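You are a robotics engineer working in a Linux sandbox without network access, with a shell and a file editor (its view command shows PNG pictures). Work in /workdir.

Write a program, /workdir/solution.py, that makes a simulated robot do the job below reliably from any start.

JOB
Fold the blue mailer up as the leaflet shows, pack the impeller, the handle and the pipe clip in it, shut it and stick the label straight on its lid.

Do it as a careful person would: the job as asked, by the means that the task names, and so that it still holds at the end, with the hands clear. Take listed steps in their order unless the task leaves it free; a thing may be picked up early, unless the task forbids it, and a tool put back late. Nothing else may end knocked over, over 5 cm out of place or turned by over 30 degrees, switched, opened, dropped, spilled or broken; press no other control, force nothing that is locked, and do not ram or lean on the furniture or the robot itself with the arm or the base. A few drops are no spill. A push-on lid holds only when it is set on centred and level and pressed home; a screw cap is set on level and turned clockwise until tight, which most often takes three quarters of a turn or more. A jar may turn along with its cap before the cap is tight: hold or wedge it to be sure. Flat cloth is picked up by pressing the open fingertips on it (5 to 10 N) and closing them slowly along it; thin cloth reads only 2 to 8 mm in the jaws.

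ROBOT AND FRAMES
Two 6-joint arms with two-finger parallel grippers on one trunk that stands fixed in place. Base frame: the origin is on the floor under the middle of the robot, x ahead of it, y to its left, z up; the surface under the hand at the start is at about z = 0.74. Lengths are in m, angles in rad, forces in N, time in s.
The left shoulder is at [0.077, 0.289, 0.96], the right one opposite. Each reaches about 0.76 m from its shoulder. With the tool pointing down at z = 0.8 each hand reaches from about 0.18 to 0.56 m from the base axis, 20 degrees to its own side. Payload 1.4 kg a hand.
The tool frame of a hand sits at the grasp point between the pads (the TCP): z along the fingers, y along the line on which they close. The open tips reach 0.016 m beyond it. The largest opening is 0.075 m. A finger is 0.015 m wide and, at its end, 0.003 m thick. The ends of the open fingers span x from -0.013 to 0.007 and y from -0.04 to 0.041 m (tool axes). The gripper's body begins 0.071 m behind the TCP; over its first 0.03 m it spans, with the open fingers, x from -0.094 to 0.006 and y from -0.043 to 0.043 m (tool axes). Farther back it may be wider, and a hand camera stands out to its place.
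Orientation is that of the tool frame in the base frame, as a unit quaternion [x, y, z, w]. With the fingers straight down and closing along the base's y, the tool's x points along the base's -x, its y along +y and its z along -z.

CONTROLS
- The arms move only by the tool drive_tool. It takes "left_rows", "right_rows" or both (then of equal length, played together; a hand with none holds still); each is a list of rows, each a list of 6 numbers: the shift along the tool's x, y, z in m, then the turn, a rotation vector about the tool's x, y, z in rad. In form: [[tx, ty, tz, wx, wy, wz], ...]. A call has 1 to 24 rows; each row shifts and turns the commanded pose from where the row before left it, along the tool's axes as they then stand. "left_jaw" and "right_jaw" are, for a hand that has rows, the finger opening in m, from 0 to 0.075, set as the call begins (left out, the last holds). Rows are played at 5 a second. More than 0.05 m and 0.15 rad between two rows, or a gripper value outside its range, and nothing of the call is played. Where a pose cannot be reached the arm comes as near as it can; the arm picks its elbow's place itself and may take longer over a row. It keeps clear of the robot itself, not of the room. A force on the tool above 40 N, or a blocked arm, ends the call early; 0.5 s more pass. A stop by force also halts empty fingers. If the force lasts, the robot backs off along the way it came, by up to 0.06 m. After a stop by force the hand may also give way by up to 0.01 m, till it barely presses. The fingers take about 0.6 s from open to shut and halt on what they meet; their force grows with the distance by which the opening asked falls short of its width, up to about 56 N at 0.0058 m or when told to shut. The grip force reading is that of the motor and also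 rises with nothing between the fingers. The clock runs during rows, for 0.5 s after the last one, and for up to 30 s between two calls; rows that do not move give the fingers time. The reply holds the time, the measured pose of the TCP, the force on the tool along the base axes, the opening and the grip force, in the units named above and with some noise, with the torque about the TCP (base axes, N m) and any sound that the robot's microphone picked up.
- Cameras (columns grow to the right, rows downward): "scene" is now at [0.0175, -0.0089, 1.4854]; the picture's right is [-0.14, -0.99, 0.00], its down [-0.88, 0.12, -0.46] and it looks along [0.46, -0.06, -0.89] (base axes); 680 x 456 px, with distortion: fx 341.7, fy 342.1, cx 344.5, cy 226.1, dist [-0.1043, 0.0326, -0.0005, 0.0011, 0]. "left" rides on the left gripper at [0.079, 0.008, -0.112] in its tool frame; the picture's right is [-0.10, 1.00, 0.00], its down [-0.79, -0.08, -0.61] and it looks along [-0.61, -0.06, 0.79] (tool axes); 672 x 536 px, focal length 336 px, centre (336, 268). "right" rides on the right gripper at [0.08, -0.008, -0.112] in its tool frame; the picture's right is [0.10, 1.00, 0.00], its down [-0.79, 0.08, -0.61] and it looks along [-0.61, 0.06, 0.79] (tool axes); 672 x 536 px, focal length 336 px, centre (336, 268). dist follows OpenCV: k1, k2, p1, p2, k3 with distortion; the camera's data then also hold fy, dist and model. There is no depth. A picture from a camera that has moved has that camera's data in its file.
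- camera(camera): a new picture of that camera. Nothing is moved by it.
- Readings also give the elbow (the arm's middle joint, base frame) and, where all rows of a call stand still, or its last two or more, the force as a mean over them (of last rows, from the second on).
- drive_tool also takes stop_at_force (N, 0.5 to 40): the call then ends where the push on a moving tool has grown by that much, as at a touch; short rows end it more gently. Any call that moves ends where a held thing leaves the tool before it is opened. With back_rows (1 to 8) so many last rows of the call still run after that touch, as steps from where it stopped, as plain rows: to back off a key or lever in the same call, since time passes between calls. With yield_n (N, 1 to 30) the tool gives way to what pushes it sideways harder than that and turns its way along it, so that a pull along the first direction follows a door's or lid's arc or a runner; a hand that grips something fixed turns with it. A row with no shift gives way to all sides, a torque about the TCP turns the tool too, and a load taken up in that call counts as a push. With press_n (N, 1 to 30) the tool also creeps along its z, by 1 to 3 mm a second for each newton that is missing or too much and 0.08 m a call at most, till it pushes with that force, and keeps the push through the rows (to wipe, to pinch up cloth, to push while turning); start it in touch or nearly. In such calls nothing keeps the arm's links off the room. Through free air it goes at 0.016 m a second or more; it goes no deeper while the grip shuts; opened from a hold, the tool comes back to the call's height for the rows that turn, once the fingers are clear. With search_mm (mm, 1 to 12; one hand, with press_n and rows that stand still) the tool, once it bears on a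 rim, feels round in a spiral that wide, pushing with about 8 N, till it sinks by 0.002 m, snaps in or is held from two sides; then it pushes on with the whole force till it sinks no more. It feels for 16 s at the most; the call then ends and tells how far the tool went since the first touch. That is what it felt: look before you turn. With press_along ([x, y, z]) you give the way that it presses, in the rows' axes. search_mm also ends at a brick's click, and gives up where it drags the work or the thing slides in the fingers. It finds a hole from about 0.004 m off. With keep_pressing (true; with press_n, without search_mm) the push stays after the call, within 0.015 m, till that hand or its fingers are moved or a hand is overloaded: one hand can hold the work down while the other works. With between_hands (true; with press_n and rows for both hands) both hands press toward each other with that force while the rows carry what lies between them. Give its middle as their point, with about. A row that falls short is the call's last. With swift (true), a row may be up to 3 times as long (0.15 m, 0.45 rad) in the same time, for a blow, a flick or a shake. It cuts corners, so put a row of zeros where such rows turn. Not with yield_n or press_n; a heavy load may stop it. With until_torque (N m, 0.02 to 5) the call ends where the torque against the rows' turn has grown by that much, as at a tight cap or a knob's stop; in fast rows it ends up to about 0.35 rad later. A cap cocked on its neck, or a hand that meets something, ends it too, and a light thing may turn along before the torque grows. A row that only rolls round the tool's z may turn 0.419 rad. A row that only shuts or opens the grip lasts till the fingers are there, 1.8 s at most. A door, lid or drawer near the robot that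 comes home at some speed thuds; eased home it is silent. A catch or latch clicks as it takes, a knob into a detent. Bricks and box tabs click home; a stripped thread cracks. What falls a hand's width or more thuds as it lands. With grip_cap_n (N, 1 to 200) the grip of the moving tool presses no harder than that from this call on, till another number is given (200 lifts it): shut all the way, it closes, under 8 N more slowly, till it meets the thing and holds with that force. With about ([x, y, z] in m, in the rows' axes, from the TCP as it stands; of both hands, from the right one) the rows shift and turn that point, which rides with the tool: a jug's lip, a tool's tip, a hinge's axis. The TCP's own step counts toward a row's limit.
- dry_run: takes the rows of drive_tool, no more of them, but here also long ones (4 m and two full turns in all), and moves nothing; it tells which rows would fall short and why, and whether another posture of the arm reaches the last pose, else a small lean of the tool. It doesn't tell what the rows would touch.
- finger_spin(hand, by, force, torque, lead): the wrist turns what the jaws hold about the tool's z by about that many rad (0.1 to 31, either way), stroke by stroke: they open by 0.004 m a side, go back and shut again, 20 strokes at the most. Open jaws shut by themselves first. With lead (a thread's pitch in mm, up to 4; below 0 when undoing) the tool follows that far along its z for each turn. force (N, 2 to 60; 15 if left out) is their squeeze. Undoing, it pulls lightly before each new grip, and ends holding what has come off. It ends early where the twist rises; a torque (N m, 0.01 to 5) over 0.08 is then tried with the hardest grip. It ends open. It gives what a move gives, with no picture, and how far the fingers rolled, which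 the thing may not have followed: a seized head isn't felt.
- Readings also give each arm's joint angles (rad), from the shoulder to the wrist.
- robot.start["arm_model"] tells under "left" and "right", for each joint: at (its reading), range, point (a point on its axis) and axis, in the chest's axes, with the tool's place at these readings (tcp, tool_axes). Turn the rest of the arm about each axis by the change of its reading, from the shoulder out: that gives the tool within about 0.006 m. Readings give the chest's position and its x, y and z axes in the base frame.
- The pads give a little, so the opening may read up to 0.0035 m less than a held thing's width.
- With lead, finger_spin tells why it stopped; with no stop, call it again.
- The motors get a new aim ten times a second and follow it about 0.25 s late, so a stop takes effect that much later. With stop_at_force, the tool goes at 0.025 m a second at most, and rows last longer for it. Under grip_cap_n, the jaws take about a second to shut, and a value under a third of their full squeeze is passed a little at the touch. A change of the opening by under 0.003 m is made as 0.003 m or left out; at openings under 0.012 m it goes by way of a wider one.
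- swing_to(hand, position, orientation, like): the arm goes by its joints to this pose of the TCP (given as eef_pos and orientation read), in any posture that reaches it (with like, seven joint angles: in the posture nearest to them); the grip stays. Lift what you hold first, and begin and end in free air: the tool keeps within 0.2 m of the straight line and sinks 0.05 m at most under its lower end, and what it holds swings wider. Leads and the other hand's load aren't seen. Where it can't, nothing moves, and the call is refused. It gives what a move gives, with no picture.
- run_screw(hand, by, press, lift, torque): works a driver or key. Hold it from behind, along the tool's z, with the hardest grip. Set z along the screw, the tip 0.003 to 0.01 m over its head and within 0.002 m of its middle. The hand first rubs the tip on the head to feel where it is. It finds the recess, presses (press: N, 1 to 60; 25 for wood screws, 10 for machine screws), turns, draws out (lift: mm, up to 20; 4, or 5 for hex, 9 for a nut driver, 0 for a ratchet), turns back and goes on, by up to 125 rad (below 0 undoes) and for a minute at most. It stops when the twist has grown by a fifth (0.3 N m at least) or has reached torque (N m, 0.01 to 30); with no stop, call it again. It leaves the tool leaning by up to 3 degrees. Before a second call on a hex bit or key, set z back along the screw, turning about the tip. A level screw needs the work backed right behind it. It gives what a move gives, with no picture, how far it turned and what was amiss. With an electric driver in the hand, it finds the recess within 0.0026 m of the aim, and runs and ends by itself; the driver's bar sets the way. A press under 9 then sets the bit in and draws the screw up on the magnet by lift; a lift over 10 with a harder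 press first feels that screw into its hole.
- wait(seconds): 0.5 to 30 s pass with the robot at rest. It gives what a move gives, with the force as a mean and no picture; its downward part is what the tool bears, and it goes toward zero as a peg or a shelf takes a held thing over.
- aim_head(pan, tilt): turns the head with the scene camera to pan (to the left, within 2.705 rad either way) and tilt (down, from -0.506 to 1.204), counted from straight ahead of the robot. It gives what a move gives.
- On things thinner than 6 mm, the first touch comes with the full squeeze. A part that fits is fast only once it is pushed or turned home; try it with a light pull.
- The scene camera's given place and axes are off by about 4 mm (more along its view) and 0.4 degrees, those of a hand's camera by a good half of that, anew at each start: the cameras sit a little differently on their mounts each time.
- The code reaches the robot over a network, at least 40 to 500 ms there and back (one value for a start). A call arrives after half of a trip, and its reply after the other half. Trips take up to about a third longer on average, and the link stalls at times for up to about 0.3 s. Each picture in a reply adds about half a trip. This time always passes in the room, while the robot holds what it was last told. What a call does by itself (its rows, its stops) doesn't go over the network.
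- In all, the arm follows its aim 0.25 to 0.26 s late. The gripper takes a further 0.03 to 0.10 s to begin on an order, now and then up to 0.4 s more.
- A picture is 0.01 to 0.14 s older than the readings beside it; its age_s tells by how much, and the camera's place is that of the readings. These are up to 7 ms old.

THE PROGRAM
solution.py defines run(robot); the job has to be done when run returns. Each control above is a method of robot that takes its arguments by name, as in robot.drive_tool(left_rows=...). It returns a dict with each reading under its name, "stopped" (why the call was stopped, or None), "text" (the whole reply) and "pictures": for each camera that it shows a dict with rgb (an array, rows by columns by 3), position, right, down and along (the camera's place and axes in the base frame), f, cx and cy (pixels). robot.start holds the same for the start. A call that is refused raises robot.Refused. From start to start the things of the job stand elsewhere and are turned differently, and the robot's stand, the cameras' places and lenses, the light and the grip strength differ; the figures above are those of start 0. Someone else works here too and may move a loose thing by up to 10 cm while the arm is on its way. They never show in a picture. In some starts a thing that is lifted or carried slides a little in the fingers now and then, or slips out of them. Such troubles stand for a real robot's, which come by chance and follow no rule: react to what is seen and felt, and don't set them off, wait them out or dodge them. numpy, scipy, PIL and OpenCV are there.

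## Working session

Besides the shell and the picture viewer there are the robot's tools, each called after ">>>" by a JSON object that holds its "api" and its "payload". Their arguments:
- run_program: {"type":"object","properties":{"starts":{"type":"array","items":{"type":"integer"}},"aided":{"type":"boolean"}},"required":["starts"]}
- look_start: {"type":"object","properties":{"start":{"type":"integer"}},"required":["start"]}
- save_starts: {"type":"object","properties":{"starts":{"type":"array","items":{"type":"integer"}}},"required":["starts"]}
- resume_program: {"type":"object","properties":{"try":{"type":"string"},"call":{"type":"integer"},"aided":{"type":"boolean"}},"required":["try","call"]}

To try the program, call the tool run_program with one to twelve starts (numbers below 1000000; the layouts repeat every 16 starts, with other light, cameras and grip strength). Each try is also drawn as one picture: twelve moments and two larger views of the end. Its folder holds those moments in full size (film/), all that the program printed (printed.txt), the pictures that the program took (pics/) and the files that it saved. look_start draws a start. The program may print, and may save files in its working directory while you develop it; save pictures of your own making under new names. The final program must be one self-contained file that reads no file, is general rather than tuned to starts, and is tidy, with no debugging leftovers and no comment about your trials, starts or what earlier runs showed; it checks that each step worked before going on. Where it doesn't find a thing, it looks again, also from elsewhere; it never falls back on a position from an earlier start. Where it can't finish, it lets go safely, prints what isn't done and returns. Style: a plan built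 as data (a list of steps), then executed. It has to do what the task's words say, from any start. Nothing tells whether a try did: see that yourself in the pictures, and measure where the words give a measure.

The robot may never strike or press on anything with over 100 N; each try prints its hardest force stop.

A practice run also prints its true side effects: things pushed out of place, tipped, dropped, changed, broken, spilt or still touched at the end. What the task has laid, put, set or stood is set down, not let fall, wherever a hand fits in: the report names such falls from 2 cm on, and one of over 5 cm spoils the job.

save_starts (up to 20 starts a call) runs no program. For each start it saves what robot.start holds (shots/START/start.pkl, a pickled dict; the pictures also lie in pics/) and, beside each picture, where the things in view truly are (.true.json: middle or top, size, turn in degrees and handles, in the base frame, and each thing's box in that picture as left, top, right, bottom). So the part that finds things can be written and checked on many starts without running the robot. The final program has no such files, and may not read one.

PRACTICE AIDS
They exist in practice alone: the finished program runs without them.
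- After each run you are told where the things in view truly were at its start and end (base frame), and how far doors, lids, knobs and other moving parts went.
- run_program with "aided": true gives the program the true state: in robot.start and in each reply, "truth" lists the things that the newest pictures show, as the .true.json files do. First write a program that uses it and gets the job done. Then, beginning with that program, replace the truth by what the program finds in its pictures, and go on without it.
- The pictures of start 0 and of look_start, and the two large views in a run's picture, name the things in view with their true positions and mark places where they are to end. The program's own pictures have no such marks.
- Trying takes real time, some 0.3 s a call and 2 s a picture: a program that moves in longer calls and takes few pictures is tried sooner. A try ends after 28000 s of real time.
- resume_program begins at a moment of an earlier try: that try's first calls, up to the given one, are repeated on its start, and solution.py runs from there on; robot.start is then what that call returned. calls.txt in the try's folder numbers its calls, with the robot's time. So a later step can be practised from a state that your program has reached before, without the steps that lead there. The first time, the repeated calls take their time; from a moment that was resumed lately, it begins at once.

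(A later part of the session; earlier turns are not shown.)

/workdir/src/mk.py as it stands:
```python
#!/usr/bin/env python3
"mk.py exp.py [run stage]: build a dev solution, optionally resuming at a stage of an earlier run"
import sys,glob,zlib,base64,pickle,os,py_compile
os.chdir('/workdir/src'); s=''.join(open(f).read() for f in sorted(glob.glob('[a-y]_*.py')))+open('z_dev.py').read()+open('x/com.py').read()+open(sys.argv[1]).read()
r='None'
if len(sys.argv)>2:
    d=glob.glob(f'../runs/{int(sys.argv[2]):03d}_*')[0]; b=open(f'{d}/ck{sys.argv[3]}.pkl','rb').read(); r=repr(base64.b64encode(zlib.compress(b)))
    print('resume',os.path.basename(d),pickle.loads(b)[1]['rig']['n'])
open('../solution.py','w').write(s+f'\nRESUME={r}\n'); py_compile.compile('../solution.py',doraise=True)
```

```bash
cd /workdir && ls runs | tail -8 && cat mk.py && cat sh.py && wc -l src/*.py && cat src/z_dev.py && cat x/all.py
```

```text
087_start11
088_start11
089_start11
090_start11
091_start0
091_start1
091_start15
091_start9cat: mk.py: No such file or directory
```

```bash
cd /workdir && cat src/j_plan.py src/g_shove.py
```

```text
# ---------------------------------------------------------------- the plan

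def find_mailer(rig):
    """Search the flat blank all over the table."""
    for pan in (0, -0.25, 0.25):
        rig.call("aim_head", pan=pan, tilt=1.08)
        fit = rig.mailer.relocate(rig.picture("scene"), np.arange(0.22, 0.66, 0.06), np.arange(-0.32, 0.2, 0.06), range(0, 360, 30))
        if fit > 0.85 and rig.look("scene")[1].sum() > 100:
            return
    raise Trouble("the mailer is nowhere to be seen")


def find_label(rig):
    """Look for the label with the head's camera, then with the right hand's from several places."""
    if rig.label.search(rig.picture("scene"), (0.42, -0.38), (0.25, 0.24)):
        return
    for x, y in ((0.4, -0.3), (0.5, -0.45), (0.3, -0.45)):
        rig.travel("right", pose((x, y, 1.05), aim("right", 0, -10)), jaw=75)
        if rig.label.search(rig.picture("right"), (x + 0.05, y), 0.2):
            return park(rig, "right")
    raise Trouble("the label is nowhere to be seen")


def look_round(rig):
    for hand in HANDS:
        park(rig, hand)
    find_mailer(rig)
    find_label(rig)
    for part in rig.parts.values():
        find_part(rig, part)
    rig.show(f"found {rig.label.score:.2f} {[round(float(p.score),2) for p in rig.parts.values()]}")


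def step_back(rig):
    for hand in HANDS:
        park(rig, hand)
    rig.look("scene")
    rig.show("back")


def left_of_feeder(rig, least, gap):
    """The nearest y, from least on, that is a gap left of the feeder."""
    corners = np.c_[oblong(OVERHANG, OVERHANG + 120, 60), np.zeros(4)] * MM
    return max(least, carry(rig.label.pose, corners)[:, 1].max() + gap)


def lay_out(rig):
    shove(rig, 0.325, left_of_feeder(rig, 0.02, 0.245), 0, [(49, 0, 3), (180, 0, 3), (0, 122, 3), (0, -122, 3), (-90, 0, 3)])


def move_on(rig):
    shove(rig, 0.42, left_of_feeder(rig, 0.075, 0.245), 0, [(-20, 0, 3), (0, -130, 3), (0, 130, 3), (-90, 0, 3)])


def make_way(rig):
    carry_box(rig, "left", 0.40, min(0.23, left_of_feeder(rig, 0.2, 0.385)))


PLAN = [
    (look_round,),
    *[(clear_away, name) for name in HANDLING],
    (step_back,),
    (lay_out,),
    (hold, "right", 140, 10, (60, 30, 0)),
    (prise_wing, "left"),
    (let_go, "right", 40),
    (hold, "right", 22, 22, (90, 12, -34), 20),
    (lift_back, "left"),
    (raise_back, "left"),
    (flatten_wing, "left"),
    (step_back,),
    (move_on,),
    (raise_front, "right"),
    (hold_front, "right"),
    (right_back, "left"),
    (fold_ear, "left", "back"),
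    (fold_ear, "left", "front"),
    (right_back, "left"),
    (curl_wall, "left", 137, 18),
    (wipe_wall, "left", WIPE),
    (lock_wall, "left"),
    (hold_wall, "left"),
    (let_front_go, "right"),
    (make_way,),
    (fold_ear, "right", "back"),
    (fold_ear, "right", "front"),
    (curl_wall, "right", 90, 15),
    (wipe_wall, "right", WIPE),
    (lock_wall, "right"),
    (let_wall_go, "right"),
    (carry_box, "left", 0.41, 0.06),
    (let_wall_go, "left"),
    (step_back,),
    *[(pack, name) for name in HANDLING],
    (grip_wall, "left"),
    (fold_tuck, "right"),
    (fold_wing, "right"),
    (let_wall_go, "left"),
    (grip_wall, "right"),
    (fold_wing, "left"),
    (let_wall_go, "right"),
    (park, "right"),
    (shut_lid, "left"),
    (step_back,),
    (shove, 0.42, 0.0, 30, [(0, 0, LID_TOP)], 9),
    (find_label,),
    (take_label,),
    (lay_label,),
    (press_label,),
]


# ---------------------------------------------------------------- sliding the mailer

HUB = np.array([49, 0, 0]) * MM
NEAREST, FARTHEST = 0.18, 0.63


def to_feeder(rig, points, target=None):
    local = carry(inverse(rig.label.pose), points) - ((OVERHANG + 60) * MM, 0, -0.05)
    return np.linalg.norm(np.maximum(np.abs(local) - (0.06, 0.06, 0.05), 0), axis=1)


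def wide_of_robot(points, target=None):
    """The distance from the robot's plinth, less what the arm gives when it presses."""
    return np.linalg.norm(np.maximum(points[:, ::2] - PLINTH - (0, 0.03), 0), axis=1) - 0.02


def route(rig, goal):
    """The mailer's frames on its way to the goal, clear of the robot, the leaflet and the feeder."""
    start, poses = rig.mailer.frame, np.array(list(rig.mailer.poses.values()))[RIM_PANEL[::3]]
    rim = carry(inverse(start), np.einsum("nij,nj->ni", poses[:, :3, :3], RIM[::3]) + poses[:, :3, 3])
    far = max(FARTHEST, *(carry(frame, rim)[:, 0].max() for frame in (start, goal)))
    near = min(NEAREST, *(carry(frame, rim)[:, 0].min() for frame in (start, goal)))
    gap = min(0.015, *(to_feeder(rig, carry(frame, rim)).min() - MM for frame in (start, goal)))
    frames = [start]
    for frame in between(start @ pose(HUB), goal @ pose(HUB), 0.03, 12 * DEG):
        frame = frame @ pose(-HUB)
        ahead = carry(frame, rim)[:, 0]
        frame[0, 3] += max(near - ahead.min(), min(0, far - ahead.max()))
        while to_feeder(rig, carry(frame, rim)).min() < gap:
            frame[1, 3] += 0.005
        frames.append(frame)
    return frames


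def plan_stroke(rig, frames, spots):
    """The hand, and its pose on the mailer, that can take the mailer farthest through the frames."""
    best = (1, 0, None, None)
    for hand, spot, heading, lean in product(HANDS, spots, (0, 30, -30, 60, 90, -60, 120), (15, 0, 30)):
        grip = inverse(frames[0]) @ pose(carry(frames[0], np.multiply(spot, MM)), aim(hand, heading, lean))
        room = rig.room(hand, [frame @ grip for frame in frames], 75, partial(to_feeder, rig), wide_of_robot,
                        lambda points, target: rig.mailer.distance(points, target @ inverse(grip)) - 0.004)
        n = int((room > 0.004).sum())
        if n > 1 and (n, room[n - 1]) > best[:2] and rig.room(hand, [raised(frames[0] @ grip, 90)], 75)[0] > 0:
            best = (n, room[n - 1], hand, grip)
            if n == len(frames) and room[-1] > 0.009:
                break
    if best[2] is None:
        raise Trouble("neither hand reaches the mailer")
    return best[2], best[3], frames[:best[0]]


def shove(rig, x, y, yaw, spots, force=13):
    """Press both open fingertips on the mailer, at one of the spots, and slide it to a place on the table."""
    goal = pose((x, y, TABLE), about("z", yaw))
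    for _ in range(6):
        if np.all(np.less(off_by(rig.mailer.frame, goal), (10, 3))):
            return
        hand, grip, frames = plan_stroke(rig, route(rig, goal), spots)
        arm = rig.arms[hand]
        rig.show(f"stroke {hand} {grip[:3,3]*1e3} {grip[:3,2]*10} {len(frames)}")
        rig.travel(hand, raised(frames[0] @ grip, 90), jaw=75)
        rig.look(hand)
        rig.move(hand, raised(rig.mailer.frame @ grip, 9), step=15, settle=1)
        rig.move(hand, rig.mailer.frame @ grip, step=3, force=-4 * UP)
        bear_down(rig, hand, force)
        rig.mailer.ride(hand)
        grip[:2, 3] = rig.where(hand)[:2] * MM
        path = [frame @ grip for frame in frames]
        for _ in range(3):
            ways = np.diff([place[:3, 3] for place in path], axis=0)
            drags = 0.3 * force * ways / (np.linalg.norm(ways, axis=1)[:, None] + 0.004)
            rig.move(hand, path[1:], step=12, swing=5, force=drags - force * UP)
            rig.mailer.shaken(6, 4)
            rig.look("scene")
            rig.show("  slid", hand)
            if np.all(np.less(off_by(rig.mailer.frame, frames[-1]), (6, 2))):
                break
            change = frames[-1] @ inverse(rig.mailer.frame)
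            path = [arm.goal, pose((change @ arm.tip - arm.tip)[:3, 3]) @ pose(arm.goal[:3, 3], (change @ arm.goal)[:3, :3])]
            if rig.room(hand, path, 75)[-1] < 0:
                break
        rig.mailer.ride(None)
        rig.move(hand, pose(arm.tip[:3, 3], arm.goal[:3, :3]), force=-3 * UP)
        let_go(rig, hand, 90)
        park(rig, hand)
        rig.look("scene")
        rig.show("shoved")
    if np.any(np.greater(off_by(rig.mailer.frame, goal), (15, 5))):
        raise Trouble("the mailer doesn't slide to its place")
```

```bash
cd /workdir && ls; cd src; ls . x; cat mk.py; cat sh.py; wc -l *.py; cat z_dev.py; cat x/all.py
```

```text
__pycache__
dev
pics
runs
shots
solution.py
src
start0
.:
a_geom.py
b_arm.py
c_model.py
d_track.py
d_xfind.py
e_rig.py
f_fold.py
g_parts.py
g_shove.py
h_shut.py
i_label.py
j_plan.py
mk.py
mock.py
rect.py
sh.py
x
z_dev.py

x:
all.py
com.py
l1.py
l2.py
l3.py
p1.py
p2.py
x1.py
x2.py
x3.py
x4.py
x5.py
x6.py
x7.py
x8.py
#!/usr/bin/env python3
"mk.py exp.py [run stage]: build a dev solution, optionally resuming at a stage of an earlier run"
import sys,glob,zlib,base64,pickle,os,py_compile
os.chdir('/workdir/src'); s=''.join(open(f).read() for f in sorted(glob.glob('[a-y]_*.py')))+open('z_dev.py').read()+open('x/com.py').read()+open(sys.argv[1]).read()
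r='None'
if len(sys.argv)>2:
    d=glob.glob(f'../runs/{int(sys.argv[2]):03d}_*')[0]; b=open(f'{d}/ck{sys.argv[3]}.pkl','rb').read(); r=repr(base64.b64encode(zlib.compress(b)))
    print('resume',os.path.basename(d),pickle.loads(b)[1]['rig']['n'])
open('../solution.py','w').write(s+f'\nRESUME={r}\n'); py_compile.compile('../solution.py',doraise=True)
#!/usr/bin/env python3
"sh.py run cols scale n...: montage of looks with the model's outline as it was before (red) and after (green) a refit"
import sys,glob,pickle,cv2,numpy as np
sys.path.insert(0,'/workdir'); import solution as S
d=glob.glob(f'/workdir/runs/{int(sys.argv[1]):03d}_*')[0]; cols=int(sys.argv[2]); sc=float(sys.argv[3]); ims=[]
for n in sys.argv[4:]:
    plain=n.endswith('p'); n=int(n.rstrip('p')); c,pic,st,fresh=pickle.load(open(f'{d}/look{n:03d}.pkl','rb')); k=S.restore(st).mailer
    v=S.View(c,pic); k.prepare(v); im=cv2.resize(np.asarray(pic['rgb'])[:,:,::-1],None,fx=sc,fy=sc,interpolation=cv2.INTER_AREA if sc<1 else cv2.INTER_CUBIC)
    if not plain:
        for p in k.outline(v)[2]: cv2.circle(im,tuple(map(int,(p+0.5)*sc)),0,(0,0,255),-1)
        k.update(v)
        for p in k.outline(v)[2]: cv2.circle(im,tuple(map(int,(p+0.5)*sc)),1,(0,255,0),-1)
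    if c!='scene': im=im[::-1,::-1].copy()
    elif 0: pass
    cv2.putText(im,f'{n} {c}',(3,14),0,0.5,(0,255,255),1); ims.append(im)
H=max(i.shape[0] for i in ims);W=max(i.shape[1] for i in ims)
g=np.zeros((H*((len(ims)+cols-1)//cols),W*cols,3),np.uint8)
for k,i in enumerate(ims): g[k//cols*H:k//cols*H+i.shape[0],k%cols*W:k%cols*W+i.shape[1]]=i
cv2.imwrite('/tmp/m.png',g)
    89 a_geom.py
   165 b_arm.py
    93 c_model.py
   377 d_track.py
   172 d_xfind.py
   149 e_rig.py
   464 f_fold.py
   182 g_parts.py
    91 g_shove.py
   113 h_shut.py
   145 i_label.py
   112 j_plan.py
     9 mk.py
    81 mock.py
    16 rect.py
    19 sh.py
    89 z_dev.py
  2366 total
# ---- dev harness
import pickle, traceback, zlib, base64, time
import builtins
LOG=open('log.txt','w')
def print(*a):
    builtins.print(*a,file=LOG,flush=True)
    if MOCK or str(a[0]).startswith(('EXC','END')): builtins.print(*a)
MOCK=False
np.set_printoptions(precision=1, suppress=True, linewidth=200)
TN={'front wall':'front','back wall':'back','lid':'lid','tuck flap':'tuck'}
for _s in HANDS: TN.update({f'{_s} outer wall':f'{_s} outer',f'{_s} wall top':f'{_s} top',f'{_s} inner wall':f'{_s} inner',f'{_s} front ear':f'{_s} front ear',f'{_s} back ear':f'{_s} back ear',f'{_s} lid wing':f'{_s} wing'})
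def short(n): return ''.join(w[0] for w in n.split()) if ' ' in n else n
class DevRig(Rig):
    seed=False; clicks=0
    def __init__(s,robot):
        super().__init__(robot); s.truth={}; s.n=0; s.t=0; s.fresh={}; s.note(robot.start)
    def note(s,r):
        s.t=r.get('t',s.t)
        if r.get('truth'): s.fresh={}
        for t in r.get('truth',[]):
            s.truth[t['name']]=t
            if t['name'][12:] in TN and 'now' in t: s.fresh[TN[t['name'][12:]]]=t['now']
        T={t['name']:t for t in r.get('truth',[])}
        if T and 'blue mailer' not in T and 'blue mailer lid' in T and abs(T['blue mailer lid'].get('now',0)-90)<5 and 'blue mailer front wall' in T:
            c,f=(np.array(T['blue mailer '+n]['centre']) for n in('lid','front wall')); s.truth['blue mailer']=dict(centre=c,yaw=round(np.arctan2(*(c-f)[1::-1])/DEG)-90,tilt=0)
        x=[l for l in r['text'].split('\n') if l and not l.startswith(('left_','right_','chest','head','t:','taken')) and 'joints allow' not in l]
        if x or r['stopped']: print('  !!',s.n,str(x)[:170])
    def call(s,control,**a):
        r=super().call(control,**a); s.n+=1; s.note(r)
        if control=='camera': s.pic=r['pictures'][a['camera']]
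        return r
    def state(rig): return dict(arms={h:rig.arms[h].__dict__ for h in HANDS},mailer={n:v for n,v in rig.mailer.__dict__.items() if n!='arms'},things={t.name:t.pose for t in (*rig.parts.values(),rig.label)},pinch=getattr(rig,'pinch',None) and rig.pinch.__dict__,rig={n:v for n,v in rig.__dict__.items() if n not in('robot','pic','arms','mailer','parts','label','pinch')})
    def reseed(s,pos=False):
        m=s.truth['blue mailer']; k=s.mailer
        d=np.r_[m['centre'][:2],(m['yaw']+90)*DEG]-k.x[:3]
        if pos or np.abs(d[:2]).max()>0.012 or abs(d[2])>3*DEG: k.x[:3]+=d; k.shaken(4,1.5)
        for n,a in s.fresh.items(): k.expect(n,a,1.5)
    def picture(s,c):
        if s.seed: s.reseed()
        v=super().picture(c); s.view=None
        pickle.dump((c,s.pic,s.state(),s.fresh),open(f'look{s.n:03d}.pkl','wb'))
        return v
    def look(s,c):
        t0=s.arms[c].tip if c in HANDS else None; f0=s.mailer.frame
        i,ok=super().look(c)
        if t0 is not None and (ok.sum()<0.75*len(i) or np.linalg.norm(((inverse(s.mailer.frame)@s.arms[c].tip)-(inverse(f0)@t0))[:3,3])>0.005): print(f'  look{s.n} {c} {ok.sum()}/{len(i)} d',((inverse(s.mailer.frame)@s.arms[c].tip)-(inverse(f0)@t0))[:3,3]*1000)
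        return i,ok
    def measure(s,name,likely,*a):
        r=super().measure(name,likely,*a); s.show(f"  measure {name} likely {likely:.0f} -> {'None' if r is None else '%.1f+-%.1f'%(r,s.mailer.doubt(name))} true {s.fresh.get(name,'?')}"); return r
    def show(s,tag,*hs):
        o=f'{tag} #{s.n} '
        for h in hs: o+=f"{h[0]}:{s.where(h)} F{np.round(s.arms[h].force@s.mailer.frame[:3,:3]).astype(int)} j{s.arms[h].jaw*1000:.1f}/{getattr(s.arms[h],'squeeze',0):.0f} "
        m=s.truth.get('blue mailer')
        b=m and (round(m['centre'][0]*500),round(m['centre'][1]*500),m['yaw'],m['tilt'],*np.round(s.mailer.x[:2]*300))
        if m and b!=s.__dict__.get('lastbox'): s.lastbox=b; o+=f"box({m['centre'][0]*1000:.0f},{m['centre'][1]*1000:.0f},{m['yaw']+90:.0f}{',t%d'%m['tilt'] if m['tilt'] else ''}) "+f"e({s.mailer.x[0]*1e3-m['centre'][0]*1e3:.0f},{s.mailer.x[1]*1e3-m['centre'][1]*1e3:.0f},{s.mailer.x[2]/DEG-m['yaw']-90:.0f}) "
        said=s.__dict__.setdefault('said',{}); new={n:a for n,a in sorted(s.fresh.items()) if abs(a-said.get(n,0))>1.5}; said.update(new)
        o+=' '.join(f'{short(n)}={a:.0f}' for n,a in new.items())
        print(o)
def restore(st,robot=None):
    rig=DevRig.__new__(DevRig); rig.robot=robot
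    rig.arms={h:Arm.__new__(Arm) for h in HANDS}; rig.mailer=Tracker.__new__(Tracker)
    for h in HANDS: rig.arms[h].__dict__.update(st['arms'][h]); rig.arms[h].limits[2,0]=STRAIGHT_ELBOW
    rig.mailer.holder=None; rig.mailer.__dict__.update(st['mailer'],arms=rig.arms); rig.parts,rig.label=make_parts(),make_label(); rig.__dict__.update(st['rig'])
    for t in (*rig.parts.values(),rig.label): t.pose=st.get('things',{}).get(t.name)
    if st.get('pinch'): rig.pinch=Pinch.__new__(Pinch); rig.pinch.__dict__.update(st['pinch'])
    rig.mailer.seen_at={h:v if type(v) is tuple else (v,rig.arms[h].load) for h,v in rig.mailer.seen_at.items()}; return rig
def run(robot):
    k0=0
    if RESUME:
        k0,st=pickle.loads(zlib.decompress(base64.b64decode(RESUME))); rig=restore(st,robot)
    else: rig=DevRig(robot)
    if type(robot).__name__=='Mock': robot.attach(rig)
    try:
        for k,(f,*a) in list(enumerate(DEV))[k0:]:
            print('==',k,f.__name__,*[x for x in a if len(str(x))<12],f'@{rig.n} t={rig.t}',*[f'{h[0]}-res {(m.sent-m.q-m.load)*1e3}' for h,m in rig.arms.items() if np.abs(m.sent-m.q-m.load).max()>0.042])
            rig.stage=k; pickle.dump((k,rig.state()),open(f'ck{k}.pkl','wb'))
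            if f is stop: break
            f(rig,*a)
    except Exception as e: print('EXC',repr(e),[(f.name,f.lineno) for f in traceback.extract_tb(e.__traceback__)][1:])
    print('END',rig.stage,rig.n)
def stop(rig): pass
def _lab(s):
    t=s.truth['label']; m=s.truth['blue mailer']; p=carry(inverse(pose((*m['centre'][:2],TABLE),about('z',m['yaw']+90))),np.array(t['centre']))*1e3
    return f"L{p.round()} yaw{t['yaw']-m['yaw']:.0f} t{t['tilt']} z{t.get('foot_top_z')} f{s.truth.get('label feeder',{}).get('centre')}"
DevRig.lab=_lab
def _part(s,p):
    t=s.truth[p.name]; c=np.array(t['centre']); m=s.truth['blue mailer']; b=carry(inverse(pose((*m['centre'][:2],TABLE),about('z',m['yaw']+90))),c)*1e3
    return f"T{(b if abs(b[1])<100 else c*1e3).round()} y{t['yaw']:.0f} t{t['tilt']} e{(p.pose[:2,3]-c[:2])*1e3}"
DevRig.part=_part
DEV=PLAN+[(stop,)]
```

```bash
cd /workdir/src && cat a_geom.py b_arm.py e_rig.py
```

```text
"""Fold the blue mailer, pack the three parts, shut it and stick the label on its lid."""
from functools import partial
from itertools import product

import cv2
import numpy as np
from scipy.ndimage import map_coordinates
from scipy.spatial.distance import cdist
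from scipy.spatial.transform import Rotation

DEG = np.pi / 180
MM = 0.001
TABLE = 0.74
UP = np.array([0, 0, 1.0])
HANDS = ("left", "right")
SIGN = {"left": 1, "right": -1}
OTHER = {"left": "right", "right": "left"}


class Trouble(Exception):
    """A step did not go as it should."""


class Slipped(Trouble):
    """Something left the fingers during a move."""


# ---------------------------------------------------------------- poses

def turn(vector):
    return cv2.Rodrigues(np.array(vector, float))[0]


def turn_of(matrix):
    return Rotation.from_matrix(matrix[:3, :3]).as_rotvec()


def about(axis, degrees):
    return turn(np.eye(3)["xyz".index(axis)] * degrees * DEG)


def pose(place=(0, 0, 0), axes=np.eye(3)):
    out = np.eye(4)
    out[:3, :3], out[:3, 3] = axes, place
    return out


def inverse(m):
    return pose(-m[:3, :3].T @ m[:3, 3], m[:3, :3].T)


def carry(m, points):
    return points @ m[:3, :3].T + m[:3, 3]


def pivot(point, vector):
    return pose(point, turn(vector)) @ pose(-point)


def aim(hand, heading=0, lean=0, side=0):
    """Tool axes, mirrored for the left hand. At zero the fingers point down and close along y.

    heading turns the hand inward, lean points the fingers along the heading, side points them
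    across it (inward at heading 0). Degrees."""
    s = -SIGN[hand]
    return about("z", s * heading) @ about("x", s * side) @ about("y", -lean) @ np.diag([-1.0, 1, -1])


def between(a, b, step, swing):
    """Poses from a (left out) to b, at most step metres and swing radians apart."""
    shift, spin = b[:3, 3] - a[:3, 3], turn_of(a[:3, :3].T @ b[:3, :3])
    n = int(max(1, np.ceil(np.linalg.norm(shift) / step), np.ceil(np.linalg.norm(spin) / swing)))
    return [pose(a[:3, 3] + shift * k / n, a[:3, :3] @ turn(spin * k / n)) for k in range(1, n + 1)]


def off_by(a, b):
    """How far two poses are apart over the table, in millimetres and degrees."""
    change = inverse(b) @ a
    return np.linalg.norm(change[:2, 3]) / MM, abs(turn_of(change)[2]) / DEG


def sin(degrees):
    return np.sin(degrees * DEG)


def cos(degrees):
    return np.cos(degrees * DEG)


# ---------------------------------------------------------------- arms

JOINTS = [0, 1, 3, 4, 5, 6]
CHEST = np.array([0, 0, 0.96])
TIP = pose((0.002, 0, 0.016))
PALM = pose((0.006, 0, -0.068))
STIFFNESS = np.array([80, 80, 80, 10, 10, 10.0])
LAG_UP = np.array([5.7, 15, 12, 8, 9.5, 11.5]) * 1e-3
LAG_DOWN = np.array([-5.7, -21, -14, -13, -10.5, -10.5]) * 1e-3
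MOST_GIVE = 0.135
STRAIGHT_ELBOW = 0.3
LEVER = np.array([0.35, 0.4, 0.4, 0.24, 0.18, 0.05])
FINGER = ((0.017, (-0.004, 0.008), (0, 0.004)), (-0.055, (-0.094, 0.009), (0, 0.025)))
HAND = np.array([(x, y, -0.078, 0.013) for x in (-0.083, -0.057, -0.031, -0.005) for y in (-0.032, 0, 0.032)]
                + [(-0.044, 0, -0.115, 0.032), (0.085, 0, -0.122, 0.033), (0.03, 0, -0.125, 0.015)])
PLINTH = np.array([0.16, 0.848])


class Arm:
    """Kinematics of one arm, and the commands that make up for its soft, rubbing joints."""

    def __init__(self, hand, start):
        model = start["arm_model"][hand]
        self.hand = hand
        self.home = np.array(model["at"])[JOINTS]
        self.limits = np.array(model["range"])[JOINTS]
        self.limits[2, 0] = STRAIGHT_ELBOW
        self.points = np.array(model["point"])[JOINTS] + CHEST
        self.axes = np.array(model["axis"])[JOINTS]
        self.axes /= np.linalg.norm(self.axes, axis=1)[:, None]
        u, _, v = np.linalg.svd(np.array(model["tool_axes"]).T)
        self.tool = pose(np.array(model["tcp"]) + CHEST, u @ v)
        self.offset = np.zeros(6)
        self.lag_up, self.lag_down = LAG_UP.copy(), LAG_DOWN.copy()
        self.read(start)
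        self.resync()

    def resync(self):
        self.sent, self.wanted = self.q.copy(), self.q.copy()
        self.way, self.load = np.zeros(6), np.zeros(6)

    def chain(self, q):
        """The TCP's pose, and a point and the axis of each joint."""
        m, points, axes = np.eye(4), [], []
        for point, axis, angle in zip(self.points, self.axes, q - self.home):
            points.append(carry(m, point))
            axes.append(m[:3, :3] @ axis)
            m = m @ pivot(point, axis * angle)
        return m @ self.tool, np.array(points), np.array(axes)

    def jacobian(self, q, at=np.eye(4)):
        m, points, axes = self.chain(q)
        m = m @ at
        return m, np.vstack([np.cross(axes, m[:3, 3] - points).T, axes.T])

    def read(self, reply):
        q = np.array(reply[self.hand + "_joint angles"])[JOINTS]
        m, jac = self.jacobian(q)
        miss = reply[self.hand + "_eef_pos"] - m[:3, 3]
        self.q = q + jac[:3].T @ np.linalg.solve(jac[:3] @ jac[:3].T + 0.03 * np.eye(3), miss)
        self.force = np.array(reply[self.hand + "_force"])
        self.jaw = reply[self.hand + "_gripper_width"]
        self.squeeze = reply[self.hand + "_grasp_force"]

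    @property
    def tip(self):
        """Where the fingertips truly are."""
        return self.chain(self.q + self.offset)[0] @ TIP

    @property
    def goal(self):
        """Where the fingertips were last meant to be."""
        return self.chain(self.wanted + self.offset)[0] @ TIP

    def solve(self, target, q):
        """Joint readings near q that put the fingertips at target, or None. At a joint's end the tool leans a little."""
        low, high = (self.limits + [0.06, -0.06]).T
        for k in range(50):
            weight = np.repeat([1, 0.2 if k < 12 else 0.015], 3)
            m, jac = self.jacobian(q + self.offset, TIP)
            miss = np.r_[target[:3, 3] - m[:3, 3], turn_of(target[:3, :3] @ m[:3, :3].T)]
            if np.linalg.norm(weight * miss) < 3e-5 and k < 12:
                return q
            jac, free = weight[:, None] * jac, np.ones(6)
            for _ in range(2):
                step = np.linalg.solve((jac * free).T @ (jac * free) + 1e-5 * np.eye(6), (jac * free).T @ (weight * miss))
                free *= ~(((q <= low) & (step < 0)) | ((q >= high) & (step > 0)))
            if k > 12 and np.abs(step).max() < 1e-3:
                break
            q = np.clip(q + step * min(1, 0.4 / np.abs(step).max()), low, high)
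        return q if np.linalg.norm(miss[:3]) < 1.5 * MM and np.linalg.norm(miss[3:]) < 16 * DEG else None

    def posture(self, target, q=None):
        """Joint readings that put the fingertips exactly at target, found from q or else from scratch, or None."""
        out = target[:3, 3] - self.points[0]
        guesses = [(-SIGN[self.hand] * np.arctan2(out[1], out[0]), 0.5, 1.5, 1.0, 1.57, roll) for roll in (0, 1.4, -1.4)]
        weight = np.repeat([1, 0.2], 3)
        for q in np.array(guesses if q is None else [q]):
            last = np.inf
            for k in range(25):
                m, jac = self.jacobian(q + self.offset, TIP)
                miss, jac = weight * np.r_[(target - m)[:3, 3], turn_of(target @ inverse(m))], weight[:, None] * jac
                if np.linalg.norm(miss) < 3e-4:
                    return q
                if k > 4 and np.linalg.norm(miss) > 0.9 * last:
                    break
                step, last = np.linalg.solve(jac.T @ jac + 1e-4 * np.eye(6), jac.T @ miss), np.linalg.norm(miss)
                q = np.clip(q + step * min(1, 0.6 / np.abs(step).max()), *(self.limits + [0.06, -0.06]).T)
        return None

    def commands(self, path, forces, contact=TIP):
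        """Joint commands that take the fingertips along the path while the hand pushes with the given forces."""
        q, way, out = self.wanted, self.way, []
        for target, force in zip(path, forces):
            before, q = q, self.solve(target, q)
            if q is None:
                raise Trouble(f"the {self.hand} hand can't reach {np.round(target[:3, 3], 3).tolist()}")
            way = np.where(np.abs(q - before) > 4e-4, np.sign(q - before), way)
            lag = (self.lag_up * (1 + way) + self.lag_down * (1 - way)) / 2
            jac = self.jacobian(q, contact)[1][:3]
            load = jac.T @ force / STIFFNESS
            load /= max(1, np.linalg.norm(jac @ load) / MOST_GIVE)
            out.append(np.clip(q + lag + load, *(self.limits + [0.02, -0.02]).T))
        self.wanted, self.way, self.load = q, way, load
        return out

    def learn(self, before):
        """Note how far each joint trailed, and turn back those that ran too far."""
        lag, miss = self.sent - self.load - self.q, self.wanted - self.q
        slid = (miss * self.way > 0) | ((self.q - before) * self.way > 0.0015)
        up = np.clip(lag, LAG_UP - 0.012, LAG_UP + 0.015)
        down = np.clip(lag, LAG_DOWN - 0.015, LAG_DOWN + 0.012)
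        self.lag_up = np.where(slid & (self.way > 0), up, self.lag_up)
        self.lag_down = np.where(slid & (self.way < 0), down, self.lag_down)
        self.way = np.where(np.abs(miss) * LEVER > 0.0004, np.sign(miss), self.way)

    def step(self, a, b):
        m = inverse(self.chain(a)[0]) @ self.chain(b)[0]
        return np.r_[m[:3, 3], turn_of(m)]

    def balls(self, q, jaw):
        """Middles and radii of balls that stand for the arm and the hand, but for the fingertips."""
        m, points, axes = self.chain(q + self.offset)
        fingers = [(0.004 - k * 1.25 * d, s * (jaw / 2 + 0.2 * d), 0.016 - d, 0.003 + 0.07 * d)
                   for d in (0.025, 0.04, 0.055, 0.07) for k in (0, 0.33, 0.67, 1) for s in (1, -1)]
        hand = np.vstack([fingers, HAND])
        links = [np.linspace(a, b, n) for a, b, n in zip(points[1:], points[2:], (6, 8, 3, 3))]
        links = np.vstack(links + [points[k] + np.outer((1, -1), axes[k]) * 0.027 for k in (3, 4)])
        return np.vstack([carry(m, hand[:, :3]), links]), np.r_[hand[:, 3], np.full(len(links), 0.037)]

    def hulls(self):
        """Corner points of the convex parts of the hand and the arm."""
        m, points, _ = self.chain(self.q + self.offset)
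        parts = [[(x, s * (self.jaw / 2 + y), z) for z, xs, ys in FINGER for x in xs for y in ys] for s in (1, -1)]
        half = max(0.046, self.jaw / 2 + 0.026)
        parts.append([(x, y, z) for x in (-0.094, 0.01) for y in (-half, half) for z in (-0.1, -0.053)])
        parts = [carry(m, np.array(part)) for part in parts]
        ball = np.array([(x, y, z) for x in (-1, 1) for y in (-1, 1) for z in (-1, 1)]) * 0.033
        ends = [carry(m, np.array([-0.044, 0, -0.1])), *points[:0:-1]]
        parts += [np.vstack([a + ball, b + ball]) for a, b in zip(ends, ends[1:])]
        lens = carry(m, np.array([0.085, 0, -0.12]))
        return parts, np.vstack([lens + 0.7 * ball, ends[0] + 0.5 * ball])



# ---------------------------------------------------------------- the robot

class Rig:
    """The robot's controls in terms of true fingertip poses, and what is known of the scene."""

    def __init__(self, robot):
        self.robot = robot
        self.arms = {hand: Arm(hand, robot.start) for hand in HANDS}
        self.mailer = Tracker(self.arms)
        self.parts, self.label = make_parts(), make_label()
        self.clicks = 0

    def call(self, control, **arguments):
        reply = getattr(self.robot, control)(**arguments)
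        self.clicks += sum(line.count("click") for line in reply["text"].split("\n") if line.startswith("heard"))
        if "left_joint angles" in reply:
            for arm in self.arms.values():
                arm.read(reply)
            self.mailer.follow_holder()
        return reply

    def wait(self, seconds):
        self.call("wait", seconds=float(seconds))

    def picture(self, camera):
        view = View(camera, self.call("camera", camera=camera)["pictures"][camera])
        self.mailer.prepare(view)
        return view

    def look(self, camera):
        return self.mailer.update(self.picture(camera))

    def measure(self, name, likely, low, high, *cameras):
        """A crease's angle in degrees, from the first of the cameras that sees its panel well."""
        self.mailer.expect(name, likely, 10)
        for camera in cameras:
            if self.mailer.find(self.picture(camera), name, low, high) >= 8 and self.mailer.doubt(name) < 2:
                return self.mailer.angle(name)
        return None

    def spot(self, hand, x, y, z, *attitude):
        """A pose in the mailer's frame, with y counted toward the hand's own side."""
        return self.at(x, SIGN[hand] * y, z, aim(hand, *attitude))

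    def at(self, x, y, z, axes):
        """A pose given in the mailer's frame, in millimetres."""
        return self.mailer.frame @ pose(np.array([x, y, z]) * MM, axes)

    def along(self, x, y, z):
        return self.mailer.frame[:3, :3] @ np.array([x, y, z], float)

    def where(self, hand):
        """The fingertips in the mailer's frame, in millimetres."""
        return carry(inverse(self.mailer.frame), self.arms[hand].tip[:3, 3]) / MM

    def room(self, hand, path, jaw, *obstacles):
        """How much room (m) the arm has along a path, to its joints' ends, the robot and the obstacles.

        Each obstacle gives its distances from points while the hand is at a pose.
        Returns the least room up to each pose."""
        arm, other, q, least, out = self.arms[hand], self.arms[OTHER[hand]], None, 0.03, []
        theirs, their_radii = other.balls(other.wanted, other.jaw)
        for target in path:
            q = arm.posture(target, q)
            if q is None:
                break
            middles, radii = arm.balls(q, jaw * MM)
            plinth = np.linalg.norm(np.maximum(middles[:, ::2] - PLINTH, 0), axis=1) - 0.012
            gaps = [plinth, (cdist(middles, theirs) - their_radii).min(1) - 0.012, middles[:, 2] - TABLE + 0.01]
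            gaps += [obstacle(middles, target) for obstacle in obstacles]
            least = min(least, np.min(gaps - radii), np.abs(arm.limits.T - q).min() / 10 - 0.006)
            out.append(least)
            if least < 0:
                break
        return np.array(out + [-1] * (len(path) - len(out)))

    def travel(self, hand, target, **options):
        """Go to a pose by the joints."""
        arm = self.arms[hand]
        q = arm.posture(target)
        if q is None:
            raise Trouble(f"the {hand} hand can't reach {np.round(target[:3, 3], 3).tolist()}")
        steps = np.linspace(arm.wanted, q, 2 + int(np.abs(q - arm.wanted).max() / 0.1))[1:]
        self.move(hand, [arm.chain(k + arm.offset)[0] @ TIP for k in steps], step=60, swing=12, **options)

    def play(self, commands, rest, options):
        """Send joint commands to the arms as rows, followed by rest rows that stand still."""
        rows = {hand: [] for hand in commands}
        for k in range(max(map(len, commands.values())) + rest):
            ends = {hand: (self.arms[hand].sent, qs[min(k, len(qs) - 1)]) for hand, qs in commands.items()}
            steps = [self.arms[hand].step(*ends[hand]) for hand in ends]
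            n = 1 + int(max(max(np.linalg.norm(s[:3]) / 0.045, np.linalg.norm(s[3:]) / 0.135) for s in steps))
            for hand, (a, b) in ends.items():
                qs = np.linspace(a, b, n + 1)
                rows[hand] += [self.arms[hand].step(*pair).tolist() for pair in zip(qs, qs[1:])]
                self.arms[hand].sent = b
        for k in range(0, len(rows[hand]), 24):
            reply = self.call("drive_tool", **{hand + "_rows": rows[hand][k:k + 24] for hand in rows}, **options)
            if reply["stopped"] or "out of reach" in reply["text"]:
                for hand in rows:
                    self.arms[hand].resync()
                if reply["stopped"] and len(rows) == 1:
                    idle = self.arms[OTHER[hand]]
                    kept, idle.sent = idle.sent, idle.q.copy()
                    self.play({idle.hand: [kept]}, 1, {})
                kind = Slipped if "left the tool" in reply["text"] else Trouble
                raise kind(f"the move was cut short: {reply['stopped'] or 'out of reach'}")

    def rebase(self, hand):
        """Give the arm its command anew as a pose, so that no error of the rows before lives on."""
        arm = self.arms[hand]
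        arm.resync()
        tool = arm.chain(arm.q)[0]
        self.call("swing_to", hand=hand, position=tool[:3, 3].tolist(), like=np.insert(arm.q, 2, 0).tolist(),
                  orientation=Rotation.from_matrix(tool[:3, :3]).as_quat().tolist())

    def move(self, hand, targets, force=(0, 0, 0), step=25, swing=6, jaw=None, settle=0, rest=2, contact=TIP,
             loaded=False, **options):
        """Take the fingertips through the targets, step mm and swing degrees a row.

        force is the push of the fingertips (one, or one for each target); settle is how often a
        remaining miss is corrected. Unless the hand is loaded, card that leaves the fingers is no trouble."""
        arm = self.arms[hand]
        targets = targets if isinstance(targets, list) else [targets]
        path, forces = [arm.goal], []
        for target, push in zip(targets, np.broadcast_to(force, (len(targets), 3))):
            piece = between(path[-1], target, step * MM, swing * DEG)
            path += piece
            forces += [push] * len(piece)
        if jaw is not None:
            options[hand + "_jaw"] = jaw * MM
        before, path = arm.q, path[1:]
        for again in (True, True, True, False):
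            try:
                self.play({hand: arm.commands(path, forces, contact)}, rest, options)
                break
            except Slipped:
                if loaded or not again:
                    raise
                k = np.argmin([np.linalg.norm((place - arm.tip)[:3, 3]) for place in path])
                path, forces = path[k:], forces[k:]
        for _ in range(settle):
            if np.linalg.norm((arm.tip - path[-1])[:3, 3]) < 0.9 * MM:
                break
            arm.learn(before)
            before = arm.q
            self.play({hand: arm.commands(path[-1:], forces[-1:])}, 1, {})
```

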